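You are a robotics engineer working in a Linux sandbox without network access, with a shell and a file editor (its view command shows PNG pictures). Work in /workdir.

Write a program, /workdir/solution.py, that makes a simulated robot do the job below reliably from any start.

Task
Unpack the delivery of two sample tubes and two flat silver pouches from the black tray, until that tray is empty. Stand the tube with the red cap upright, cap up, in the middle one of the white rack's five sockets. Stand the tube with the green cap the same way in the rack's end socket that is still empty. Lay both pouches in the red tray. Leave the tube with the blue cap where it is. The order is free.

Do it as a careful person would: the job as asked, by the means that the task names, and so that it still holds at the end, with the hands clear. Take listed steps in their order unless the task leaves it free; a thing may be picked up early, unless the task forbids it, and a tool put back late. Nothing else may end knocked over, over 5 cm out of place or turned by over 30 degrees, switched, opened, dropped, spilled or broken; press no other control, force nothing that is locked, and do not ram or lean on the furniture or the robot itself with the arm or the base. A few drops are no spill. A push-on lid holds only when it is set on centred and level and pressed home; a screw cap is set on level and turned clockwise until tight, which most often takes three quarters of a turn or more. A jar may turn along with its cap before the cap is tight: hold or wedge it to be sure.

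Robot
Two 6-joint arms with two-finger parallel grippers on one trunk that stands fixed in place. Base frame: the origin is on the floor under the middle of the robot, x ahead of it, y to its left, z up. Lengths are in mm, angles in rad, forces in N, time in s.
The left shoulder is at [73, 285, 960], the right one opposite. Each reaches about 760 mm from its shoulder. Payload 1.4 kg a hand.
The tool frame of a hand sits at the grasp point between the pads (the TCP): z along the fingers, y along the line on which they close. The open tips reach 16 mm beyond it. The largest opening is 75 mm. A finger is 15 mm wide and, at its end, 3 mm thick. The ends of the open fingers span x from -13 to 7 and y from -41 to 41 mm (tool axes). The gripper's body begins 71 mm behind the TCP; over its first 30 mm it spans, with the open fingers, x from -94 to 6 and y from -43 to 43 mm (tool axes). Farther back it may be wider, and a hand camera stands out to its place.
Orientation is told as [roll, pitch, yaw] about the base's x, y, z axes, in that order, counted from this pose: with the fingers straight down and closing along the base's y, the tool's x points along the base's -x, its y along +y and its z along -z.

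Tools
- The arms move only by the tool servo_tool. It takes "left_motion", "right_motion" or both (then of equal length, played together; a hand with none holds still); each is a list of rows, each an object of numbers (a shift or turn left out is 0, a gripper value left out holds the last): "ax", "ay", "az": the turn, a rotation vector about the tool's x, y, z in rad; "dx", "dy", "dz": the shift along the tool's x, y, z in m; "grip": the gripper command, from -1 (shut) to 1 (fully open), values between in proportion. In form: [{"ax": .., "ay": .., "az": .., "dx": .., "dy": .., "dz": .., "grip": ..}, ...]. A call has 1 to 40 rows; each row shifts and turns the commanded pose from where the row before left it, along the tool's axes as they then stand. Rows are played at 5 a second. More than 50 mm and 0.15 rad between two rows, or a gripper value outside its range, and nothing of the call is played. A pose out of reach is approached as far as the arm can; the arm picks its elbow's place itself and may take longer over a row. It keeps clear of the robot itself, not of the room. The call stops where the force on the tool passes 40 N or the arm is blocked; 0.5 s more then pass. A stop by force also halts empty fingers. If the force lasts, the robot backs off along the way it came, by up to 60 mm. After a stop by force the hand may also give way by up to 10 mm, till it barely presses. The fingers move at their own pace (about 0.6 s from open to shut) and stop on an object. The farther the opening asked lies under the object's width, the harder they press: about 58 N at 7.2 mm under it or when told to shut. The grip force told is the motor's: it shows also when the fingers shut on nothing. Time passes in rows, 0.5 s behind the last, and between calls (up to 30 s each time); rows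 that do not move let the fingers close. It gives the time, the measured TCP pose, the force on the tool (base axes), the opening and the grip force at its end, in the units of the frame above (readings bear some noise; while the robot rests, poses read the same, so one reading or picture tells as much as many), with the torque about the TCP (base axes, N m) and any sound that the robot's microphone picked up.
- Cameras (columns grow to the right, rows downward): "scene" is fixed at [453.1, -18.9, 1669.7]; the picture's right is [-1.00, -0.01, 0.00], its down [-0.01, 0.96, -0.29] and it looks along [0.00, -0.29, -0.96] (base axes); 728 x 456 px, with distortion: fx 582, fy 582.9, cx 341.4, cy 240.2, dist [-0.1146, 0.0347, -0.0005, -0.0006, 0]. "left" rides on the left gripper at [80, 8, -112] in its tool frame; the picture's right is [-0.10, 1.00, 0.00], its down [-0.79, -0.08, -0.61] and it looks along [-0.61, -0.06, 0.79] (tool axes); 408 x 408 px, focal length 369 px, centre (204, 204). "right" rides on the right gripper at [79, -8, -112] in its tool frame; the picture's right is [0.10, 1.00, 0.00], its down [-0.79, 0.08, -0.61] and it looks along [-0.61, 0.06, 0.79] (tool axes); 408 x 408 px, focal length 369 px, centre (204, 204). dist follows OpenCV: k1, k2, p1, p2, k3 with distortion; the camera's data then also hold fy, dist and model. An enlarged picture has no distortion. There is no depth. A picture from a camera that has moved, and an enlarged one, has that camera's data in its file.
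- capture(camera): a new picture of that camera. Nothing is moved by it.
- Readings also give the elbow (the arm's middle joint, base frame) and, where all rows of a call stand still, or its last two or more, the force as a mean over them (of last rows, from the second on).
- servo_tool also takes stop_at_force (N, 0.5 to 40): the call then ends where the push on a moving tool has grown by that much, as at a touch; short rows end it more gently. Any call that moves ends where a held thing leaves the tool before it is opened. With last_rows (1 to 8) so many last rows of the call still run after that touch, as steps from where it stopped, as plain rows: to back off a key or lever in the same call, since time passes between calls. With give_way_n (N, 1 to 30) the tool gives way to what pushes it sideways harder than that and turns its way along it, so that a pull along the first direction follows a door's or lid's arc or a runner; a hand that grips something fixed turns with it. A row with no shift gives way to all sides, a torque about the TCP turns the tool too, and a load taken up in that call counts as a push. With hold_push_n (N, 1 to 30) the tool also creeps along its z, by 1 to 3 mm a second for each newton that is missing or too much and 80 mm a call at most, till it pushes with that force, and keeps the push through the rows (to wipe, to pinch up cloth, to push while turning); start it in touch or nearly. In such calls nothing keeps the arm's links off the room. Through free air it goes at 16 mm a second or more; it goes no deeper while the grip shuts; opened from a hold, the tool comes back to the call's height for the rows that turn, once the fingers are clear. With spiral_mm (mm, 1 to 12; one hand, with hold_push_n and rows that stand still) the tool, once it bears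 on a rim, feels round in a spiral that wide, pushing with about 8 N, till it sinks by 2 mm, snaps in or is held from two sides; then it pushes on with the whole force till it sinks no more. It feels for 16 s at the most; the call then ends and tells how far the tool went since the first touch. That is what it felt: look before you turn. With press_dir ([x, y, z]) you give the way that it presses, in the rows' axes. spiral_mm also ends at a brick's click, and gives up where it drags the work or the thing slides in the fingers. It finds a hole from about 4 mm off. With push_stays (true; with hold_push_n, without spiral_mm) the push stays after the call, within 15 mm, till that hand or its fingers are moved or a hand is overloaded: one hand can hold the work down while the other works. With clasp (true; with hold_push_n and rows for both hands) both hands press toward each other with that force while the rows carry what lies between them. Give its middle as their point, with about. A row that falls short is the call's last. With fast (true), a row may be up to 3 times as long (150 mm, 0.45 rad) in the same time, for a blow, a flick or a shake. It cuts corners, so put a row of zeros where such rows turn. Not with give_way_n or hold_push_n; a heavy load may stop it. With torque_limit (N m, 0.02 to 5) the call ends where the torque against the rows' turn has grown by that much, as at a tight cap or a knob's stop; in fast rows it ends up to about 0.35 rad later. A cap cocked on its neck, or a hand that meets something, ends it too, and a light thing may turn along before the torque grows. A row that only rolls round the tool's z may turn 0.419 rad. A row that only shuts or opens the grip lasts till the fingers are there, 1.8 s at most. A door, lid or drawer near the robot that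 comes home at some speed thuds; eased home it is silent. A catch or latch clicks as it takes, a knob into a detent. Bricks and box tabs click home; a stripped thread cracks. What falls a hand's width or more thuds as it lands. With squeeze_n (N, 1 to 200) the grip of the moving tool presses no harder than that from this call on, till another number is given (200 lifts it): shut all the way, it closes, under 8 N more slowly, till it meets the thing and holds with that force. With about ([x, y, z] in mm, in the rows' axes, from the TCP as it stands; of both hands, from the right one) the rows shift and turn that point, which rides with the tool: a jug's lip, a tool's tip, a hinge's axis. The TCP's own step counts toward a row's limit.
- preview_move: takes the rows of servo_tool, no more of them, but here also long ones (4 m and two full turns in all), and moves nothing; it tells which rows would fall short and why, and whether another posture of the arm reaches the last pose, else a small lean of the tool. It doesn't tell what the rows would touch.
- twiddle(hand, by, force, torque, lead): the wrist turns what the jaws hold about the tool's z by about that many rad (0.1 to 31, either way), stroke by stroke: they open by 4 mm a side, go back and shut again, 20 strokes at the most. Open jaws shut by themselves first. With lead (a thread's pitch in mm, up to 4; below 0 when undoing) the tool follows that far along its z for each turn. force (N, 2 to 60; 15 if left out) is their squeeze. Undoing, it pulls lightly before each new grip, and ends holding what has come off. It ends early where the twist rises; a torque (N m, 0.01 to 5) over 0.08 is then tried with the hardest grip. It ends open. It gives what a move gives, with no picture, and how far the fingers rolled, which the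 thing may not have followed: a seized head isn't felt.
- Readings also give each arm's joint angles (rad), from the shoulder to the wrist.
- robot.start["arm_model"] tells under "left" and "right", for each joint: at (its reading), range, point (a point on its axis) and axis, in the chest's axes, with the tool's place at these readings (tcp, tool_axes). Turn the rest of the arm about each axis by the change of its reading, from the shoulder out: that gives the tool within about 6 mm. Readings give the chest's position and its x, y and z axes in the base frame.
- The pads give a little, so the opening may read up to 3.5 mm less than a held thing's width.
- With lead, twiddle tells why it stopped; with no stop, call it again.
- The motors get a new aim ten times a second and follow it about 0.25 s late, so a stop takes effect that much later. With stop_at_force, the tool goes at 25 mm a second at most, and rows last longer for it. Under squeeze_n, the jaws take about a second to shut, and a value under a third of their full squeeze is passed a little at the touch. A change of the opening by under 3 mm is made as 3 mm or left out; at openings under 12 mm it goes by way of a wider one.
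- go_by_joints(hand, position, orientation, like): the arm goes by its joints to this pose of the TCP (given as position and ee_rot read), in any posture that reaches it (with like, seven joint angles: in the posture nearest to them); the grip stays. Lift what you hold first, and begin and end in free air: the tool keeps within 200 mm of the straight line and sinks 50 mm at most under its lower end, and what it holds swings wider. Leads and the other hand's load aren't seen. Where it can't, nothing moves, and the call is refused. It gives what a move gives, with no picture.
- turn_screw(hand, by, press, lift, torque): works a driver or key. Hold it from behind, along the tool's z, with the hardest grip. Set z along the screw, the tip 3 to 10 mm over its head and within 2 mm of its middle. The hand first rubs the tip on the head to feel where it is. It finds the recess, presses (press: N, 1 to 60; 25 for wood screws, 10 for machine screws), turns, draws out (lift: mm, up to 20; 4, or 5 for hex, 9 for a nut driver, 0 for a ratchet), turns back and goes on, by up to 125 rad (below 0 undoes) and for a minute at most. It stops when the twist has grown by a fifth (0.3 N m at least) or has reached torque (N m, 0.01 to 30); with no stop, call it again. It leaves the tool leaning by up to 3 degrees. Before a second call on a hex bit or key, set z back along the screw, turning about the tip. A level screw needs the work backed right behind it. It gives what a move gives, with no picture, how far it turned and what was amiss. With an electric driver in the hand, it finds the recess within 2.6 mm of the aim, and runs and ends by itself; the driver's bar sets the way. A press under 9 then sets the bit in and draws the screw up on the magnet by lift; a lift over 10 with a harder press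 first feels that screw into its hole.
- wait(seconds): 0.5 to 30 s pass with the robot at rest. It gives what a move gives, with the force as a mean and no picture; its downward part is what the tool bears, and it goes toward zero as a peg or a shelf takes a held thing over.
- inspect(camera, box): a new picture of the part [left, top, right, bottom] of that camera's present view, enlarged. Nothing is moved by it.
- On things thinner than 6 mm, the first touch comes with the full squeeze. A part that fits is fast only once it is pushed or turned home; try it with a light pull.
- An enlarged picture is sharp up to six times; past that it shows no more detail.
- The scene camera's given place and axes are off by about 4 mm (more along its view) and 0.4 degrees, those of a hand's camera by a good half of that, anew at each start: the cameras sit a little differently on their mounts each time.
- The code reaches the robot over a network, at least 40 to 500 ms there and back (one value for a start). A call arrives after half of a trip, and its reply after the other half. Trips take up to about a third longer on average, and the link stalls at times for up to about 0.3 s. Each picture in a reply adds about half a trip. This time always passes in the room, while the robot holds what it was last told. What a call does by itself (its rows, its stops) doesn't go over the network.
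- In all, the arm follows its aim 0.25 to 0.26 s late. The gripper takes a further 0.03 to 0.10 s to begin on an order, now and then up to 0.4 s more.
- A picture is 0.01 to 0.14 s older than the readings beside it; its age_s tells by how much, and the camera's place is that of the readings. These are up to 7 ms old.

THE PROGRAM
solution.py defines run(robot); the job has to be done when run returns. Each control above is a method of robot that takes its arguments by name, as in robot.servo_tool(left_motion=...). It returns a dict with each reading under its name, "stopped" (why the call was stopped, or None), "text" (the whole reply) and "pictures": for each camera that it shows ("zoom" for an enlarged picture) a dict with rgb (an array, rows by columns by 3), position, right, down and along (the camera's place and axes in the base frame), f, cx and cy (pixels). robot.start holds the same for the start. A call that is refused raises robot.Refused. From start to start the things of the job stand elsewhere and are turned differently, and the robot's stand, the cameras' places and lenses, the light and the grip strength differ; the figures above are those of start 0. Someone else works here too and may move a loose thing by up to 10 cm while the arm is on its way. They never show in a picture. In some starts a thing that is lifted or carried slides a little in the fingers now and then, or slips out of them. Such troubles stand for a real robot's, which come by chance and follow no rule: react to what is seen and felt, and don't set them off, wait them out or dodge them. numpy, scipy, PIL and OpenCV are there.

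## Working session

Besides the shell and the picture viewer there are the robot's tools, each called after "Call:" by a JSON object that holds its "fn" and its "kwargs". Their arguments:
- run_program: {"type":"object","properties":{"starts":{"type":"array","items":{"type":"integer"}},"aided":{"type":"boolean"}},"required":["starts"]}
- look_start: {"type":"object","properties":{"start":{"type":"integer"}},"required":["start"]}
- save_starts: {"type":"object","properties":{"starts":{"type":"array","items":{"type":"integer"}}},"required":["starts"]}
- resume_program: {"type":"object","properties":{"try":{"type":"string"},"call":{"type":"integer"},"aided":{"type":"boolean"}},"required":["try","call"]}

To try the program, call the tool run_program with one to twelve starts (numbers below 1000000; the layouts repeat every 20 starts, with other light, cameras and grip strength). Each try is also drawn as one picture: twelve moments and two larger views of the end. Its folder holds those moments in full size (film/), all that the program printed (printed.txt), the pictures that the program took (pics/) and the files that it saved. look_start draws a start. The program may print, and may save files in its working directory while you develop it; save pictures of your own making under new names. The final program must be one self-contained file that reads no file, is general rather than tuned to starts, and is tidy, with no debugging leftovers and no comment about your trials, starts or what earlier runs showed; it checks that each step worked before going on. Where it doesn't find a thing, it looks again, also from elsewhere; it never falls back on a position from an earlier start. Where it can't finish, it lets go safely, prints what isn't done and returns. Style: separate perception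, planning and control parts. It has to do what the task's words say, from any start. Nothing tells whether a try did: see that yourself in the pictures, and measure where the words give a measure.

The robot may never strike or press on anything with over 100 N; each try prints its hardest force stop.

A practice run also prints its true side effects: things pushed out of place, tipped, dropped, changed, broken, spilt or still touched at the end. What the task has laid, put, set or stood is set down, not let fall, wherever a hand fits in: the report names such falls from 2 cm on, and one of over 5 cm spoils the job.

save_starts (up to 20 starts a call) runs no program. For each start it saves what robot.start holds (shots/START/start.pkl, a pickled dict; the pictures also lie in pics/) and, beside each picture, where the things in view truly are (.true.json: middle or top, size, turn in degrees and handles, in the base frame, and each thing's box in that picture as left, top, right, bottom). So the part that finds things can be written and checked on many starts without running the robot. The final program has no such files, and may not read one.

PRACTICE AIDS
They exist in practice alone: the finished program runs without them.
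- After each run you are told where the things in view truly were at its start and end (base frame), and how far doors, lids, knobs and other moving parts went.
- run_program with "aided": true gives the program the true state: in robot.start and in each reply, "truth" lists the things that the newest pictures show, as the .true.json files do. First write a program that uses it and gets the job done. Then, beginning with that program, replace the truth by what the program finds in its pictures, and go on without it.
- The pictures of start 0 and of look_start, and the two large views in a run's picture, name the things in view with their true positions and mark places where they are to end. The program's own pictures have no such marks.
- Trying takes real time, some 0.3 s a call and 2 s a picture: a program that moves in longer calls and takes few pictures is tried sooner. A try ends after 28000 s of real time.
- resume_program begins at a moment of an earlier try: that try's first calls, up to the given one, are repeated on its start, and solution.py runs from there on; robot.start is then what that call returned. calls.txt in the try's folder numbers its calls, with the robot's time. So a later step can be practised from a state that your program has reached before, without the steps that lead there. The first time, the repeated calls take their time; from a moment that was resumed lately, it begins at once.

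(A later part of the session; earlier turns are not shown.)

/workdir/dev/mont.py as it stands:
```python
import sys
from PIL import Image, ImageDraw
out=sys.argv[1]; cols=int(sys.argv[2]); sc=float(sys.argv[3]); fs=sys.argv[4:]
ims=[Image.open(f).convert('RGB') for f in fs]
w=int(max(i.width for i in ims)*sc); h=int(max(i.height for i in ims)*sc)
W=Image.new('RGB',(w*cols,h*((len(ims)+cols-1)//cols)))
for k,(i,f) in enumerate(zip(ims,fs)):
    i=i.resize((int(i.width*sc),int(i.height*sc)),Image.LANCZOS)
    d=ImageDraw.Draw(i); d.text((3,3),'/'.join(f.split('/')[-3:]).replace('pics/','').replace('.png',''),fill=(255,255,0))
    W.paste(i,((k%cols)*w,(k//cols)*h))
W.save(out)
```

Call:
{"fn": "run_program", "kwargs": {"starts": [0,1,2,3,4,5,6,9], "aided": true}}

```text
start 0: the program ran to its end; ended at 83 s after 59 calls; force stops 0; side effects: none; picture: runs/008_start0/film.png
truly, at the start (base frame, mm): suspension tube middle [600.0, -410.0, 786.0], turned 0.0 degrees; tube rack third socket top [540.0, -300.0, 745.0], turned 0.0 degrees; suspension tube middle [480.0, -410.0, 786.0], turned 0.0 degrees; tube rack fifth socket top [620.0, -300.0, 745.0], turned 0.0 degrees; sample pouch middle [475.0, -550.0, 750.0]; tested tray middle [508.0, -150.0, 755.0], turned 94.0 degrees; sample pouch middle [605.0, -550.0, 750.0]; particle sizer power switch middle [485.0, 60.0, 820.0], turned to 7.0 degrees (shut -7.0, open 7.0); suspension tube middle [460.0, -300.0, 787.0], turned 0.0 degrees; waste hose middle [405.0, 66.0, 641.0]; tube rack middle [540.0, -300.0, 760.0], turned 0.0 degrees; accessory tray middle [540.0, -500.0, 754.0], turned 0.0 degrees; supply hose middle [382.0, 175.0, 609.0]
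truly, at the end (base frame, mm): suspension tube middle [541.0, -299.0, 787.0], turned 13.0 degrees; tube rack third socket top [540.0, -300.0, 745.0], turned 0.0 degrees; suspension tube middle [623.0, -300.0, 787.0], turned 15.0 degrees; tube rack fifth socket top [620.0, -300.0, 745.0], turned 0.0 degrees; sample pouch middle [475.0, -550.0, 750.0]; tested tray middle [508.0, -150.0, 755.0], turned 94.0 degrees; sample pouch middle [605.0, -550.0, 750.0]; particle sizer power switch middle [485.0, 60.0, 820.0], turned to 7.0 degrees (shut -7.0, open 7.0); suspension tube middle [460.0, -300.0, 787.0], turned 0.0 degrees; accessory tray middle [540.0, -500.0, 754.0], turned 0.0 degrees; waste hose middle [405.0, 66.0, 641.0]; tube rack middle [540.0, -300.0, 760.0], turned 0.0 degrees
truly, parts that move: particle sizer power switch turns from -7 (shut) to 7 (open) degrees: 7 at the start, 7 to 7 on the way, 7 at the end

start 1: the program ran to its end; ended at 77 s after 47 calls; force stops 0; side effects: none; picture: runs/008_start1/film.png
truly, at the start (base frame, mm): suspension tube middle [600.0, -360.0, 786.0], turned 0.0 degrees; tube rack third socket top [540.0, -250.0, 745.0], turned 0.0 degrees; suspension tube middle [480.0, -360.0, 786.0], turned 0.0 degrees; tube rack fifth socket top [620.0, -250.0, 745.0], turned 0.0 degrees; sample pouch middle [475.0, -500.0, 750.0]; tested tray middle [543.0, -127.0, 755.0], turned 5.0 degrees; sample pouch middle [605.0, -500.0, 750.0]; suspension tube middle [460.0, -250.0, 787.0], turned 0.0 degrees; accessory tray middle [540.0, -450.0, 754.0], turned 0.0 degrees; particle sizer power switch middle [485.0, 110.0, 820.0], turned to 7.0 degrees (shut -7.0, open 7.0); tube rack middle [540.0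, -250.0, 760.0], turned 0.0 degrees; waste hose middle [405.0, 116.0, 641.0]; supply hose middle [382.0, 225.0, 609.0]; computer mouse middle [620.0, -730.0, 759.0], turned -70.0 degrees; particle sizer bath lid middle [521.0, 238.0, 1197.0], turned to -0.0 degrees (shut 0.0, open 95.0)
truly, at the end (base frame, mm): suspension tube middle [542.0, -249.0, 787.0], turned 12.0 degrees; suspension tube middle [620.0, -249.0, 787.0], turned 13.0 degrees; sample pouch middle [475.0, -500.0, 750.0]; tested tray middle [543.0, -127.0, 755.0], turned 5.0 degrees; sample pouch middle [605.0, -500.0, 750.0]; particle sizer power switch middle [485.0, 110.0, 820.0], turned to 7.0 degrees (shut -7.0, open 7.0); suspension tube middle [460.0, -250.0, 787.0], turned 0.0 degrees; accessory tray middle [540.0, -450.0, 754.0], turned 0.0 degrees; waste hose middle [405.0, 116.0, 641.0]; particle sizer bath lid middle [521.0, 238.0, 1197.0], turned to -0.0 degrees (shut 0.0, open 95.0)
truly, parts that move: particle sizer power switch turns from -7 (shut) to 7 (open) degrees: 7 at the start, 7 to 7 on the way, 7 at the end; particle sizer bath lid turns from 0 (shut) to 95 (open) degrees: -0 at the start, -0 to -0 on the way, -0 at the end

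start 2: the program ran to its end; ended at 63 s after 43 calls; force stops 0; side effects: tube red is still touched; picture: runs/008_start2/film.png
truly, at the start (base frame, mm): suspension tube middle [550.0, -410.0, 786.0], turned 0.0 degrees; tube rack third socket top [490.0, -300.0, 745.0], turned 0.0 degrees; suspension tube middle [430.0, -410.0, 786.0], turned 0.0 degrees; tube rack fifth socket top [570.0, -300.0, 745.0], turned 0.0 degrees; sample pouch middle [425.0, -550.0, 750.0]; tested tray middle [520.0, -143.0, 755.0], turned -10.0 degrees; sample pouch middle [555.0, -550.0, 750.0]; particle sizer power switch middle [435.0, 60.0, 820.0], turned to 7.0 degrees (shut -7.0, open 7.0); suspension tube middle [410.0, -300.0, 787.0], turned 0.0 degrees; waste hose middle [355.0, 66.0, 641.0]; accessory tray middle [490.0, -500.0, 754.0], turned 0.0 degrees; tube rack middle [490.0, -300.0, 760.0], turned 0.0 degrees; supply hose middle [332.0, 175.0, 609.0]; particle sizer bath lid middle [471.0, 188.0, 1197.0], turned to -0.0 degrees (shut 0.0, open 95.0)
truly, at the end (base frame, mm): suspension tube middle [544.0, -405.0, 789.0], turned 3.0 degrees; tube rack third socket top [490.0, -300.0, 745.0], turned 0.0 degrees; suspension tube middle [573.0, -300.0, 787.0], turned 19.0 degrees; tube rack fifth socket top [570.0, -300.0, 745.0], turned 0.0 degrees; sample pouch middle [425.0, -550.0, 750.0]; tested tray middle [520.0, -143.0, 755.0], turned -10.0 degrees; sample pouch middle [555.0, -550.0, 750.0]; accessory tray middle [490.0, -500.0, 754.0], turned 0.0 degrees; tube rack middle [490.0, -300.0, 760.0], turned 0.0 degrees; suspension tube middle [410.0, -300.0, 787.0], turned 0.0 degrees; particle sizer power switch middle [435.0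, 60.0, 820.0], turned to 7.0 degrees (shut -7.0, open 7.0); computer mouse middle [570.0, -780.0, 759.0], turned -70.0 degrees; particle sizer bath lid middle [471.0, 188.0, 1197.0], turned to -0.0 degrees (shut 0.0, open 95.0); waste hose middle [355.0, 66.0, 641.0]; supply hose middle [332.0, 175.0, 609.0]
truly, parts that move: particle sizer power switch turns from -7 (shut) to 7 (open) degrees: 7 at the start, 7 to 7 on the way, 7 at the end; particle sizer bath lid turns from 0 (shut) to 95 (open) degrees: -0 at the start, -0 to -0 on the way, -0 at the end
the red tube has slipped out

start 3: the program ran to its end; ended at 77 s after 54 calls; force stops 0; side effects: none; picture: runs/008_start3/film.png
truly, at the start (base frame, mm): suspension tube middle [600.0, -410.0, 786.0], turned 0.0 degrees; tube rack third socket top [540.0, -300.0, 745.0], turned 0.0 degrees; suspension tube middle [480.0, -410.0, 786.0], turned 0.0 degrees; tube rack fifth socket top [620.0, -300.0, 745.0], turned 0.0 degrees; sample pouch middle [475.0, -550.0, 750.0]; tested tray middle [484.0, -137.0, 755.0], turned 174.0 degrees; sample pouch middle [605.0, -550.0, 750.0]; particle sizer drain key middle [402.0, 105.0, 925.0], slid to -0.0 (shut 0.0, open 3.0); particle sizer power switch middle [485.0, 60.0, 820.0], turned to 7.0 degrees (shut -7.0, open 7.0); suspension tube middle [460.0, -300.0, 787.0], turned 0.0 degrees; tube rack middle [540.0, -300.0, 760.0], turned 0.0 degrees; waste hose middle [405.0, 66.0, 641.0]; accessory tray middle [540.0, -500.0, 754.0], turned 0.0 degrees; supply hose middle [382.0, 175.0, 609.0]
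truly, at the end (base frame, mm): suspension tube middle [541.0, -298.0, 787.0], turned 12.0 degrees; suspension tube middle [623.0, -299.0, 787.0], turned 15.0 degrees; tube rack fifth socket top [620.0, -300.0, 745.0], turned 0.0 degrees; sample pouch middle [475.0, -550.0, 750.0]; tested tray middle [484.0, -137.0, 755.0], turned 174.0 degrees; sample pouch middle [605.0, -550.0, 750.0]; particle sizer drain key middle [402.0, 105.0, 925.0], slid to -0.0 (shut 0.0, open 3.0); suspension tube middle [460.0, -300.0, 787.0], turned 0.0 degrees; particle sizer power switch middle [485.0, 60.0, 820.0], turned to 7.0 degrees (shut -7.0, open 7.0); accessory tray middle [540.0, -500.0, 754.0], turned 0.0 degrees; tube rack middle [540.0, -300.0, 760.0], turned 0.0 degrees; waste hose middle [405.0, 66.0, 641.0]
truly, parts that move: particle sizer drain key slides from 0 (shut) to 3 (open) mm: -0 at the start, -0 to -0 on the way, -0 at the end; particle sizer power switch turns from -7 (shut) to 7 (open) degrees: 7 at the start, 7 to 7 on the way, 7 at the end

start 4: the program ran to its end; ended at 90 s after 50 calls; force stops 0; side effects: none; picture: runs/008_start4/film.png
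truly, at the start (base frame, mm): suspension tube middle [600.0, -410.0, 786.0], turned 0.0 degrees; tube rack third socket top [540.0, -300.0, 745.0], turned 0.0 degrees; suspension tube middle [480.0, -410.0, 786.0], turned 0.0 degrees; tube rack fifth socket top [620.0, -300.0, 745.0], turned 0.0 degrees; sample pouch middle [475.0, -550.0, 750.0]; tested tray middle [558.0, -160.0, 755.0], turned -85.0 degrees; sample pouch middle [605.0, -550.0, 750.0]; suspension tube middle [460.0, -300.0, 787.0], turned 0.0 degrees; particle sizer power switch middle [485.0, 60.0, 820.0], turned to 7.0 degrees (shut -7.0, open 7.0); tube rack middle [540.0, -300.0, 760.0], turned 0.0 degrees; waste hose middle [405.0, 66.0, 641.0]; accessory tray middle [540.0, -500.0, 754.0], turned 0.0 degrees; supply hose middle [382.0, 175.0, 609.0]; particle sizer bath lid middle [521.0, 188.0, 1197.0], turned to -0.0 degrees (shut 0.0, open 95.0)
truly, at the end (base frame, mm): suspension tube middle [542.0, -298.0, 787.0], turned 11.0 degrees; tube rack third socket top [540.0, -300.0, 745.0], turned 0.0 degrees; suspension tube middle [623.0, -298.0, 787.0], turned 15.0 degrees; tube rack fifth socket top [620.0, -300.0, 745.0], turned 0.0 degrees; sample pouch middle [475.0, -550.0, 750.0]; tested tray middle [558.0, -160.0, 755.0], turned -85.0 degrees; sample pouch middle [605.0, -550.0, 750.0]; suspension tube middle [460.0, -300.0, 787.0], turned 0.0 degrees; particle sizer power switch middle [485.0, 60.0, 820.0], turned to 7.0 degrees (shut -7.0, open 7.0); accessory tray middle [540.0, -500.0, 754.0], turned 0.0 degrees; particle sizer bath lid middle [521.0, 188.0, 1197.0], turned to -0.0 degrees (shut 0.0, open 95.0); waste hose middle [405.0, 66.0, 641.0]; tube rack middle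 [540.0, -300.0, 760.0], turned 0.0 degrees
truly, parts that move: particle sizer power switch turns from -7 (shut) to 7 (open) degrees: 7 at the start, 7 to 7 on the way, 7 at the end; particle sizer bath lid turns from 0 (shut) to 95 (open) degrees: -0 at the start, -0 to -0 on the way, -0 at the end

start 5: the program ran to its end; ended at 86 s after 68 calls; force stops 0; side effects: none; picture: runs/008_start5/film.png
truly, at the start (base frame, mm): suspension tube middle [550.0, -410.0, 786.0], turned 0.0 degrees; tube rack third socket top [490.0, -300.0, 745.0], turned 0.0 degrees; suspension tube middle [430.0, -410.0, 786.0], turned 0.0 degrees; tube rack fifth socket top [570.0, -300.0, 745.0], turned 0.0 degrees; sample pouch middle [425.0, -550.0, 750.0]; tested tray middle [487.0, -155.0, 755.0], turned -163.0 degrees; sample pouch middle [555.0, -550.0, 750.0]; particle sizer drain key middle [352.0, 105.0, 925.0], slid to -0.0 (shut 0.0, open 3.0); particle sizer power switch middle [435.0, 60.0, 820.0], turned to 7.0 degrees (shut -7.0, open 7.0); suspension tube middle [410.0, -300.0, 787.0], turned 0.0 degrees; accessory tray middle [490.0, -500.0, 754.0], turned 0.0 degrees; tube rack middle [490.0, -300.0, 760.0], turned 0.0 degrees; waste hose middle [355.0, 66.0, 641.0]; supply hose middle [332.0, 175.0, 609.0]
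truly, at the end (base frame, mm): suspension tube middle [488.0, -300.0, 787.0], turned 13.0 degrees; tube rack third socket top [489.0, -300.0, 745.0], turned 0.0 degrees; suspension tube middle [571.0, -299.0, 787.0], turned 17.0 degrees; tube rack fifth socket top [569.0, -300.0, 745.0], turned 0.0 degrees; sample pouch middle [425.0, -550.0, 750.0]; tested tray middle [487.0, -155.0, 755.0], turned -163.0 degrees; sample pouch middle [555.0, -550.0, 750.0]; particle sizer drain key middle [352.0, 105.0, 925.0], slid to -0.0 (shut 0.0, open 3.0); suspension tube middle [409.0, -300.0, 787.0], turned 0.0 degrees; particle sizer power switch middle [435.0, 60.0, 820.0], turned to 7.0 degrees (shut -7.0, open 7.0); accessory tray middle [490.0, -500.0, 754.0], turned 0.0 degrees; tube rack middle [489.0, -300.0, 760.0], turned 0.0 degrees; waste hose middle [355.0, 66.0, 641.0]; supply hose middle [332.0, 175.0, 609.0]
truly, parts that move: particle sizer drain key slides from 0 (shut) to 3 (open) mm: -0 at the start, -0 to -0 on the way, -0 at the end; particle sizer power switch turns from -7 (shut) to 7 (open) degrees: 7 at the start, 7 to 7 on the way, 7 at the end

start 6: the program ran to its end; ended at 73 s after 57 calls; force stops 0; side effects: none; picture: runs/008_start6/film.png
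truly, at the start (base frame, mm): suspension tube middle [550.0, -460.0, 786.0], turned 0.0 degrees; tube rack third socket top [490.0, -350.0, 745.0], turned 0.0 degrees; suspension tube middle [430.0, -460.0, 786.0], turned 0.0 degrees; tube rack fifth socket top [570.0, -350.0, 745.0], turned 0.0 degrees; sample pouch middle [425.0, -600.0, 750.0]; tested tray middle [461.0, -185.0, 755.0], turned -178.0 degrees; sample pouch middle [555.0, -600.0, 750.0]; particle sizer cell door middle [369.0, 372.0, 962.0], turned to -0.0 degrees (shut 0.0, open 100.0); suspension tube middle [410.0, -350.0, 787.0], turned 0.0 degrees; particle sizer run key middle [352.0, 96.0, 925.0], slid to -0.0 (shut 0.0, open 3.0); tube rack middle [490.0, -350.0, 760.0], turned 0.0 degrees; particle sizer bath lid middle [471.0, 138.0, 1197.0], turned to -0.0 degrees (shut 0.0, open 95.0); particle sizer drain key middle [352.0, 55.0, 925.0], slid to -0.0 (shut 0.0, open 3.0); accessory tray middle [490.0, -550.0, 754.0], turned 0.0 degrees; particle sizer power switch middle [435.0, 10.0, 820.0], turned to 7.0 degrees (shut -7.0, open 7.0)
truly, at the end (base frame, mm): suspension tube middle [491.0, -350.0, 787.0], turned 10.0 degrees; tube rack third socket top [489.0, -350.0, 745.0], turned 0.0 degrees; suspension tube middle [572.0, -350.0, 787.0], turned 18.0 degrees; tube rack fifth socket top [569.0, -350.0, 745.0], turned 0.0 degrees; sample pouch middle [425.0, -600.0, 750.0]; tested tray middle [461.0, -185.0, 755.0], turned -178.0 degrees; sample pouch middle [555.0, -600.0, 750.0]; particle sizer cell door middle [369.0, 372.0, 962.0], turned to -0.0 degrees (shut 0.0, open 100.0); particle sizer run key middle [352.0, 96.0, 925.0], slid to -0.0 (shut 0.0, open 3.0); suspension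 tube middle [409.0, -350.0, 787.0], turned 0.0 degrees; particle sizer bath lid middle [471.0, 138.0, 1197.0], turned to -0.0 degrees (shut 0.0, open 95.0); particle sizer drain key middle [352.0, 55.0, 925.0], slid to -0.0 (shut 0.0, open 3.0); accessory tray middle [490.0, -550.0, 754.0], turned 0.0 degrees; tube rack middle [489.0, -350.0, 760.0], turned 0.0 degrees; particle sizer power switch middle [435.0, 10.0, 820.0], turned to 7.0 degrees (shut -7.0, open 7.0)
truly, parts that move: particle sizer cell door turns from 0 (shut) to 100 (open) degrees: -0 at the start, -0 to -0 on the way, -0 at the end; particle sizer run key slides from 0 (shut) to 3 (open) mm: -0 at the start, -0 to -0 on the way, -0 at the end; particle sizer bath lid turns from 0 (shut) to 95 (open) degrees: -0 at the start, -0 to -0 on the way, -0 at the end; particle sizer drain key slides from 0 (shut) to 3 (open) mm: -0 at the start, -0 to -0 on the way, -0 at the end; particle sizer power switch turns from -7 (shut) to 7 (open) degrees: 7 at the start, 7 to 7 on the way, 7 at the end

start 9: the program ran to its end; ended at 70 s after 48 calls; force stops 0; side effects: none; picture: runs/008_start9/film.png
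truly, at the start (base frame, mm): suspension tube middle [600.0, -360.0, 786.0], turned 0.0 degrees; tube rack third socket top [540.0, -250.0, 745.0], turned 0.0 degrees; suspension tube middle [480.0, -360.0, 786.0], turned 0.0 degrees; tube rack fifth socket top [620.0, -250.0, 745.0], turned 0.0 degrees; sample pouch middle [475.0, -500.0, 750.0]; tested tray middle [476.0, -104.0, 755.0], turned 90.0 degrees; sample pouch middle [605.0, -500.0, 750.0]; suspension tube middle [460.0, -250.0, 787.0], turned 0.0 degrees; particle sizer power switch middle [485.0, 110.0, 820.0], turned to 7.0 degrees (shut -7.0, open 7.0); tube rack middle [540.0, -250.0, 760.0], turned 0.0 degrees; accessory tray middle [540.0, -450.0, 754.0], turned 0.0 degrees; waste hose middle [405.0, 116.0, 641.0]; particle sizer bath lid middle [521.0, 238.0, 1197.0], turned to -0.0 degrees (shut 0.0, open 95.0); supply hose middle [382.0, 225.0, 609.0]
truly, at the end (base frame, mm): suspension tube middle [543.0, -249.0, 787.0], turned 12.0 degrees; tube rack third socket top [540.0, -250.0, 745.0], turned 0.0 degrees; suspension tube middle [622.0, -249.0, 787.0], turned 14.0 degrees; tube rack fifth socket top [620.0, -250.0, 745.0], turned 0.0 degrees; sample pouch middle [475.0, -500.0, 750.0]; tested tray middle [476.0, -104.0, 755.0], turned 90.0 degrees; sample pouch middle [605.0, -500.0, 750.0]; particle sizer power switch middle [485.0, 110.0, 820.0], turned to 7.0 degrees (shut -7.0, open 7.0); suspension tube middle [460.0, -250.0, 787.0], turned 0.0 degrees; accessory tray middle [540.0, -450.0, 754.0], turned 0.0 degrees; particle sizer bath lid middle [521.0, 238.0, 1197.0], turned to -0.0 degrees (shut 0.0, open 95.0); waste hose middle [405.0, 116.0, 641.0]
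truly, parts that move: particle sizer power switch turns from -7 (shut) to 7 (open) degrees: 7 at the start, 7 to 7 on the way, 7 at the end; particle sizer bath lid turns from 0 (shut) to 95 (open) degrees: -0 at the start, -0 to -0 on the way, -0 at the end
```

```bash
cd /workdir && tail -14 runs/008_start2/log.txt | cut -c1-220; for s in 0 1 3 4 5 6 9; do echo == $s; grep -a -E "refit|over miss|in miss|down miss|TROUBLE|heard|out of" runs/008_start$s/log.txt | cut -c1-150; done; python3 dev/mont.py /tmp/m.png 3 1 $(ls runs/008_start2/pics/*_right.png | tail -3)
```

```text
[54s #35]    mv r 6 aim [ 531.6 -406.5  869.1] off [-0.6  0.6 -6.3] tilt 14.99 F [ 4.   0.6 -0.4] w 75.00 g 0.10 
[54s #36] glance good=True x=[ 4.  -0.5  1.   4.5 -2.9 -2.4] r=[0.2 2.5 2.8] seen={black tray:(1.00, 42), red tray:(0.00, 0), rack:(0.48, 43)}
[54s #36]    cap red tube=[ 554.6 -412.7  746.6] share=1.00
[56s #37]    mv r 7 aim [ 556.3 -413.1  816.3] off [3.2 1.4 8.1] tilt 16.85 F [-0.9  1.1  1.6] w 51.00 g 0.10 
[56s #38] glance good=True x=[ 4.3  0.2  1.3  4.6 -2.8 -2.5] r=[0.3 2.4 2.8] seen={black tray:(1.00, 29), red tray:(0.00, 0), rack:(1.00, 10)}
[56s #38]    cap red tube=[ 554.5 -412.9  746.4] share=1.00
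[58s #39]    mv r 2 aim [ 553.  -414.7  811.1] off [3.  2.1 7.2] tilt 15.97 F [-1.4  0.3  1.8] w 51.00 g 0.20 
[58s #39] held held=<[21.  -0.6 68.7] yaw167.0 z[-15.8   0.  -55.1]>
[60s #40]    mv r 4 aim [ 553.  -414.7  811.1] off [0.9 1.7 3.5] tilt 15.41 F [-6.8  2.8 -0.2] w 21.00 g 21.30 
[62s #41]    mv r 4 aim [ 553.  -414.7  827.1] off [-4.3  2.3 -9.4] tilt 14.08 F [-1.4  0.3 -2.8] w 21.00 g 21.30 
[62s #42]       TRUE suspension tube (544.00, -405.00, 789.00) size (22.00, 22.00, 85.00) yaw 3.00 tilt 2 (746.00, 832.00)
[62s #42] glance good=True x=[ 4.1  0.1  0.8  4.5 -2.8 -2.3] r=[0.3 2.4 2.8] seen={black tray:(1.00, 34), red tray:(0.00, 0), rack:(1.00, 13)}
[62s #42] cap lost shares=[0.33] x=[0.  0.5 4.5 0.  0. ]
[62s #42] TROUBLE the red tube has slipped out
== 0
[24s #13] refit same=[0.13, 0.15, 0.0] best=[1.0, 0.49, 0.73] x=[0.  1.3 0.9] r=[0.02, -0.5]
[36s #23] over miss=[-1.1 -0.2 40.8]
[38s #24] in miss=[ 6.4 -0.2 34. ]
[44s #30] over miss=[ 0.7 -0.7 45. ]
[46s #31] in miss=[ 3.8 -1.5 28. ]
[48s #32] down miss=[ 3.9 -1.3 -1. ]
[62s #44] refit same=[0.0, 0.02, 0.0] best=[1.0, 0.48, 0.68] x=[-0.   1.5  2.4] r=[-0.37, -0.56]
[71s #51] over miss=[-0.5  0.2 41.2]
[73s #52] in miss=[-0.3 -0.3 20.1]
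[75s #53] down miss=[0.76, -0.05, -0.54]
== 1
[26s #13] refit same=[1.0, 0.07, 0.37] best=[1.0, 0.71, 1.0] x=[-0.2, 0.14, 0.02] r=[0.86, 0.16]
[35s #19] refit same=[1.0, 0.07, 0.46] best=[1.0, 0.57, 0.23] x=[-0.03, 0.83, -0.03] r=[ 1.2 -1. ]
[35s #19] over miss=[-0.5  1.  40.5]
[37s #20] in miss=[-0.8  1.  16.6]
[39s #21] down miss=[-0.   1.4 -0.9]
[55s #33] refit same=[0.07, 0.6, 0.89] best=[1.0, 0.61, 1.0] x=[-0.1  0.6  1.1] r=[-0.47, 0.03]
[65s #39] over miss=[ 0.3  0.  42.2]
[67s #40] in miss=[ 0.6  0.6 19.3]
[68s #41] down miss=[1.7 0.4 0.1]
== 3
[23s #13] refit same=[0.0, 0.66, 0.0] best=[1.0, 0.75, 0.95] x=[0.1 0.2 2.3] r=[-0.35, -0.82]
[28s #16] refit same=[0.0, 0.64, 0.26] best=[0.93, 0.86, 0.79] x=[-0.   0.9 -2. ] r=[-0.71, 0.05]
[35s #22] over miss=[ 0.4  0.5 44.5]
[37s #23] in miss=[ 1.5  0.1 24.2]
[39s #24] down miss=[ 2.5 -0.1  0.9]
[57s #40] refit same=[0.0, 0.88, 1.0] best=[1.0, 0.9, 1.0] x=[-0.1  0.7  1.1] r=[-0.53, 0.19]
[65s #46] over miss=[ 0.2 -0.4 42.5]
[67s #47] in miss=[-0.1  1.7 19.8]
[69s #48] down miss=[ 1.5  1.6 -0.2]
== 4
[28s #13] refit same=[0.0, 0.34, 0.58] best=[1.0, 0.8, 0.93] x=[-0.1 -0.2  1.2] r=[-0.59, 0.34]
[39s #20] refit same=[1.0, 0.36, 0.54] best=[1.0, 0.36, 0.7] x=[-0.04, 0.2, -0.03] r=[-0.18, 0.22]
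[41s #21] over miss=[-0.5  0.6 41.5]
[43s #22] in miss=[ 2.1  1.  26. ]
[45s #23] down miss=[3.2 0.7 0.2]
[64s #35] refit same=[1.0, 0.86, 1.0] best=[1.0, 0.86, 1.0] x=[-0.1, 0.02, 0.34] r=[-0.07, 0.44]
[75s #42] over miss=[-0.8  0.1 40.5]
[78s #43] in miss=[ 0.7  0.8 20.6]
[80s #44] down miss=[ 2.5  0.6 -0.6]
== 5
[22s #13] refit same=[0.0, 0.77, 0.11] best=[1.0, 0.76, 0.98] x=[0.1 0.1 2.1] r=[-0.4, -0.66]
[34s #24] over miss=[-2.2  0.2 39.4]
[36s #25] in miss=[-1.1 -0.2 20.2]
[38s #26] down miss=[1.2 0.1 3.7]
[52s #39] refit same=[0.07, 0.73, 0.87] best=[0.93, 0.84, 1.0] x=[-0.   1.1  1.1] r=[-1.1  0.8]
[61s #47] over miss=[-0.6 -0.4 41.5]
[63s #48] in miss=[ 4.7  0.2 32.5]
[69s #54] over miss=[-0.   0.1 44. ]
[71s #55] in miss=[ 5.6  0.1 32.1]
[76s #60] over miss=[ 1.   0.1 43.9]
[78s #61] in miss=[ 0.8  0.2 21.1]
[79s #62] down miss=[-0.1  0.2 -2.1]
== 6
[19s #12] refit same=[1.0, 0.72, 0.51] best=[0.99, 0.84, 0.84] x=[0.04, 0.57, 0.12] r=[-0.29, -0.37]
[28s #20] over miss=[-0.8 -0.4 42.3]
[30s #21] in miss=[ 2.3 -0.5 23.2]
[32s #22] down miss=[ 2.6 -0.6 -0.7]
[46s #34] refit same=[0.0, 0.68, 0.0] best=[1.0, 0.88, 1.0] x=[-0.   0.9  3. ] r=[-0.94, -0.08]
[56s #43] over miss=[-0.6  0.5 41.9]
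[58s #44] in miss=[ 3.9 -1.  33.9]
[62s #49] over miss=[-0.1 -0.3 43.8]
[64s #50] in miss=[ 0.4 -0.3 19.3]
[66s #51] down miss=[0.36, -0.13, -0.0]
== 9
[24s #13] refit same=[0.0, 0.33, 0.32] best=[0.86, 0.8, 1.0] x=[-0.1  1.4  1.4] r=[-0.6, 0.22]
[30s #18] refit same=[1.0, 0.19, 0.27] best=[1.0, 0.87, 0.37] x=[-0.11, 0.71, 0.15] r=[0.16, 0.41]
[30s #18] over miss=[ 0.2  0.1 46.7]
[32s #19] in miss=[ 1.8  0.8 22.3]
[34s #20] down miss=[1.9 0.8 0.3]
[48s #32] refit same=[0.13, 0.82, 1.0] best=[1.0, 0.84, 1.0] x=[-0.13, 0.72, 0.85] r=[-0.43, 0.2]
[58s #40] over miss=[ 0.5  0.3 41.7]
[60s #41] in miss=[ 2.7  0.6 23.3]
[62s #42] down miss=[ 3.5  0.9 -0.1]
```

View /tmp/m.png

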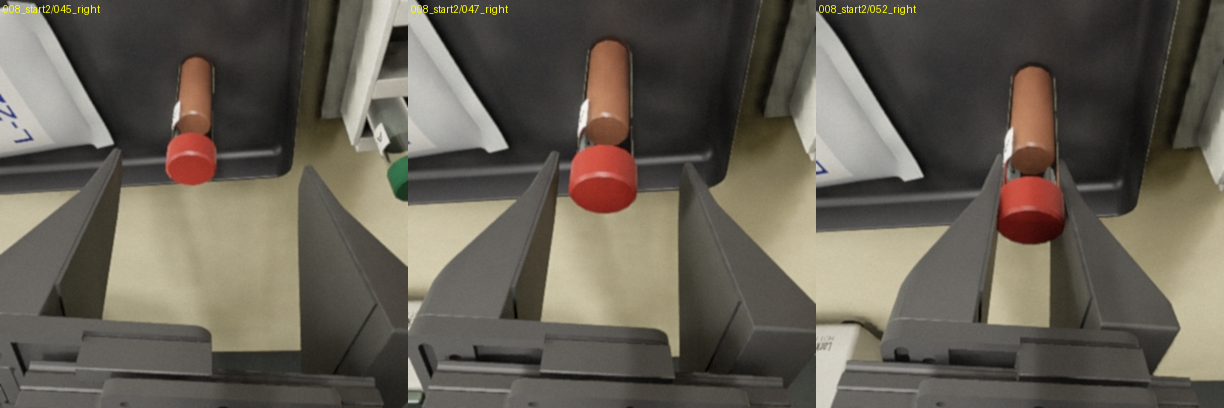

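```bash
cd /workdir && sed -n '/#15\]/,/#32\]/p' runs/008_start0/log.txt | grep -a -v -E "held|refit" | cut -c1-170; echo; sed -n '/#42\]/,/#62\]/p' runs/008_start5/log.txt | grep -a -v -E "held|refit|glance" | cut -c1-170
```

```text
[28s #15]    mv r 8 aim [ 592.7 -331.9  878.7] off [-2.8 -1.1  1.9] tilt 31.13 F [-6.1 -0.1 -0.3] w 20.90 g 22.40 
[28s #16]       TRUE suspension tube (579.00, -324.00, 845.00) size (22.00, 22.00, 85.00) yaw 15.00 tilt 1 (802.00, 887.00)
[28s #16] glance good=True x=[ 3.9 -6.2  7.8 -5.6 -2.3  0.5] r=[ 0.8 -2.3 -1.7] seen={black tray:(1.00, 23), red tray:(0.00, 0), rack:(0.89, 57)}
[31s #17]    mv r 8 aim [ 630.2 -307.   863.7] off [ 0.5 -1.2  7.3] tilt 31.25 F [0.0, -0.5, 0.9] w 20.90 g 21.50 
[32s #18]    mv r 2 aim [ 629.7 -305.8  859.4] off [-0.7 -1.4  3.2] tilt 30.39 F [-4.8 -0.4 -1. ] w 20.90 g 22.00 
[33s #19]    mv r 2 aim [ 630.9 -305.6  863.5] off [-0.5 -1.5 -1.1] tilt 30.67 F [-0.1, 0.0, -0.2] w 20.90 g 21.90 
[34s #20]    mv r 2 aim [ 630.7 -305.5  867.8] off [-1.3 -1.4 -4.9] tilt 30.38 F [ 2.6 -0.5  0.2] w 20.90 g 22.10 
[34s #21]       TRUE suspension tube (619.00, -298.00, 826.00) size (22.00, 22.00, 85.00) yaw 15.00 tilt 1 (783.00, 869.00)
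[34s #21] glance good=True x=[ 3.7 -5.2  7.2 -5.7 -2.3  0.7] r=[ 0.9 -2.4 -1.6] seen={black tray:(1.00, 18), red tray:(0.00, 0), rack:(1.00, 25)}
[35s #22]    mv r 2 aim [ 631.4 -306.   871.6] off [-2.7 -0.4 -8.7] tilt 30.25 F [-2.7  0.2 -1.5] w 20.90 g 21.70 
[36s #23]    mv r 2 aim [ 632.8 -307.   875.4] off [ -3.4  -0.4 -10.9] tilt 30.48 F [ 2.7  0.  -2.4] w 20.90 g 21.50 
[36s #23] over miss=[-1.1 -0.2 40.8]
[38s #24]    mv r 6 aim [ 632.8 -307.   851.4] off [ 2.1 -0.4  6.3] tilt 32.14 F [ 3.8 -0.6  1.8] w 20.90 g 21.60 
[38s #24] in miss=[ 6.4 -0.2 34. ]
[40s #25]    mv r 6 aim [ 630.2 -307.4  882.7] off [-1.5 -0.1 -7. ] tilt 29.85 F [-2.1  0.4 -1.6] w 20.90 g 21.80 
[40s #26]       TRUE suspension tube (617.00, -298.00, 840.00) size (22.00, 22.00, 85.00) yaw 15.00 tilt 2 (797.00, 883.00)
[40s #26] glance good=True x=[ 3.7 -4.5  6.9 -5.8 -2.2  0.7] r=[ 0.9 -2.5 -1.6] seen={black tray:(1.00, 17), red tray:(0.00, 0), rack:(1.00, 16)}
[41s #27]    mv r 2 aim [ 631.7 -307.9  873.7] off [-2.8  0.9 -7.4] tilt 30.79 F [ 6.2 -0.7 -0.6] w 20.90 g 21.40 
[42s #28]    mv r 2 aim [ 633.  -308.9  874.1] off [-2.1  1.8 -4.2] tilt 31.08 F [-3.4  0.2 -0.3] w 20.90 g 21.40 
[43s #29]    mv r 2 aim [ 632.3 -309.8  870.9] off [-1.5  2.6 -1. ] tilt 31.08 F [0.3, 0.1, 0.0] w 20.90 g 22.00 
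[44s #30]    mv r 2 aim [ 631.7 -310.6  867.7] off [-1.1  2.   1. ] tilt 31.07 F [-4.5  0.6 -0.5] w 20.90 g 22.00 
[44s #30] over miss=[ 0.7 -0.7 45. ]
[46s #31]    mv r 6 aim [ 631.7 -310.6  843.7] off [1.4 1.2 8.1] tilt 31.59 F [ 0.7 -0.1  2. ] w 20.90 g 21.40 
[46s #31] in miss=[ 3.8 -1.5 28. ]
[48s #32]    mv r 6 aim [ 631.7 -310.6  813.7] off [1.4 1.3 9.1] tilt 31.65 F [0.6 0.2 3.3] w 20.90 g 21.40 

[56s #42]       TRUE suspension tube (449.00, -333.00, 841.00) size (22.00, 22.00, 85.00) yaw 12.00 tilt 1 (798.00, 884.00)
[58s #43]    mv r 8 aim [ 496.5 -299.3  861.6] off [ 2.1 -1.   6.5] tilt 17.35 F [-0.7 -0.7  1.2] w 20.70 g 20.70 
[59s #44]    mv r 2 aim [ 494.5 -298.3  858.1] off [ 0.3 -1.5  3.4] tilt 16.43 F [-3.  -1.2  0.6] w 20.70 g 20.70 
[60s #45]    mv r 2 aim [ 496.3 -297.9  861.3] off [-2.1 -1.7  1.3] tilt 16.15 F [-4.9 -1.3 -0.8] w 20.70 g 21.10 
[61s #46]    mv r 2 aim [ 498.6 -297.6  863.3] off [-3.  -1.5  0.1] tilt 16.30 F [-4.9 -0.4 -1. ] w 20.70 g 20.30 
[61s #47]       TRUE suspension tube (488.00, -301.00, 830.00) size (22.00, 22.00, 85.00) yaw 12.00 tilt 1 (787.00, 873.00)
[61s #47] over miss=[-0.6 -0.4 41.5]
[63s #48]    mv r 6 aim [ 499.5 -298.5  839. ] off [ 1.1 -0.9 15.1] tilt 17.39 F [ 2.8 -1.4  6.9] w 20.70 g 20.60 
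[63s #48] in miss=[ 4.7  0.2 32.5]
[65s #49]    mv r 7 aim [ 496.9 -300.   880.6] off [-2.5 -0.9 -5.3] tilt 15.74 F [-1.5 -0.1 -2.4] w 20.70 g 20.20 
[65s #50]       TRUE suspension tube (486.00, -301.00, 842.00) size (22.00, 22.00, 85.00) yaw 13.00 tilt 1 (799.00, 885.00)
[66s #51]    mv r 2 aim [ 499.3 -300.   870. ] off [0.31, 0.23, 0.19] tilt 17.26 F [4.5 0.7 0.5] w 20.70 g 20.70 
[67s #52]    mv r 2 aim [ 496.5 -301.1  864.4] off [-0.75, 0.89, -0.55] tilt 16.80 F [3.3 0.8 0.3] w 20.70 g 20.90 
[68s #53]    mv r 2 aim [ 497.5 -301.8  865.2] off [-3.1  0.7 -1.4] tilt 16.43 F [-1.2  0.9  0. ] w 20.70 g 27.00 
[69s #54]    mv r 2 aim [ 499.9 -301.5  866. ] off [-3.4  0.7 -0.4] tilt 16.78 F [-2.9  0.1 -0.9] w 20.70 g 27.20 
[69s #54] over miss=[-0.   0.1 44. ]
[71s #55]    mv r 6 aim [ 499.9 -301.5  842. ] off [ 1.3  0.8 11.8] tilt 17.52 F [1.1 0.1 5.2] w 20.70 g 27.40 
[71s #55] in miss=[ 5.6  0.1 32.1]
[73s #56]    mv r 7 aim [ 496.8 -300.9  880.6] off [-3.9  0.7 -9. ] tilt 15.75 F [-0.3  1.  -2.6] w 20.70 g 27.50 
[73s #57]       TRUE suspension tube (484.00, -301.00, 839.00) size (22.00, 22.00, 85.00) yaw 13.00 tilt 1 (796.00, 882.00)
[75s #58]    mv r 4 aim [ 496.5 -300.7  861.6] off [1.5 0.1 4.2] tilt 17.18 F [ 1.3 -0.3  1.4] w 20.70 g 26.70 
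[76s #59]    mv r 2 aim [ 495.  -300.9  860.4] off [1.8 0.3 4.8] tilt 16.89 F [-0.2, -0.5, 1.0] w 20.70 g 27.20 
[76s #60]       TRUE suspension tube (488.00, -301.00, 834.00) size (22.00, 22.00, 85.00) yaw 13.00 tilt 2 (790.00, 877.00)
[76s #60] over miss=[ 1.   0.1 43.9]
[78s #61]    mv r 6 aim [ 495.3 -300.9  836.7] off [1.8 0.4 6. ] tilt 16.80 F [-0.4  0.   1.6] w 20.70 g 27.00 
[78s #61] in miss=[ 0.8  0.2 21.1]
[79s #62]    mv r 5 aim [ 495.3 -300.9  813.6] off [1.  0.3 5.9] tilt 16.69 F [-1.1  0.4  1. ] w 20.70 g 27.40 
```

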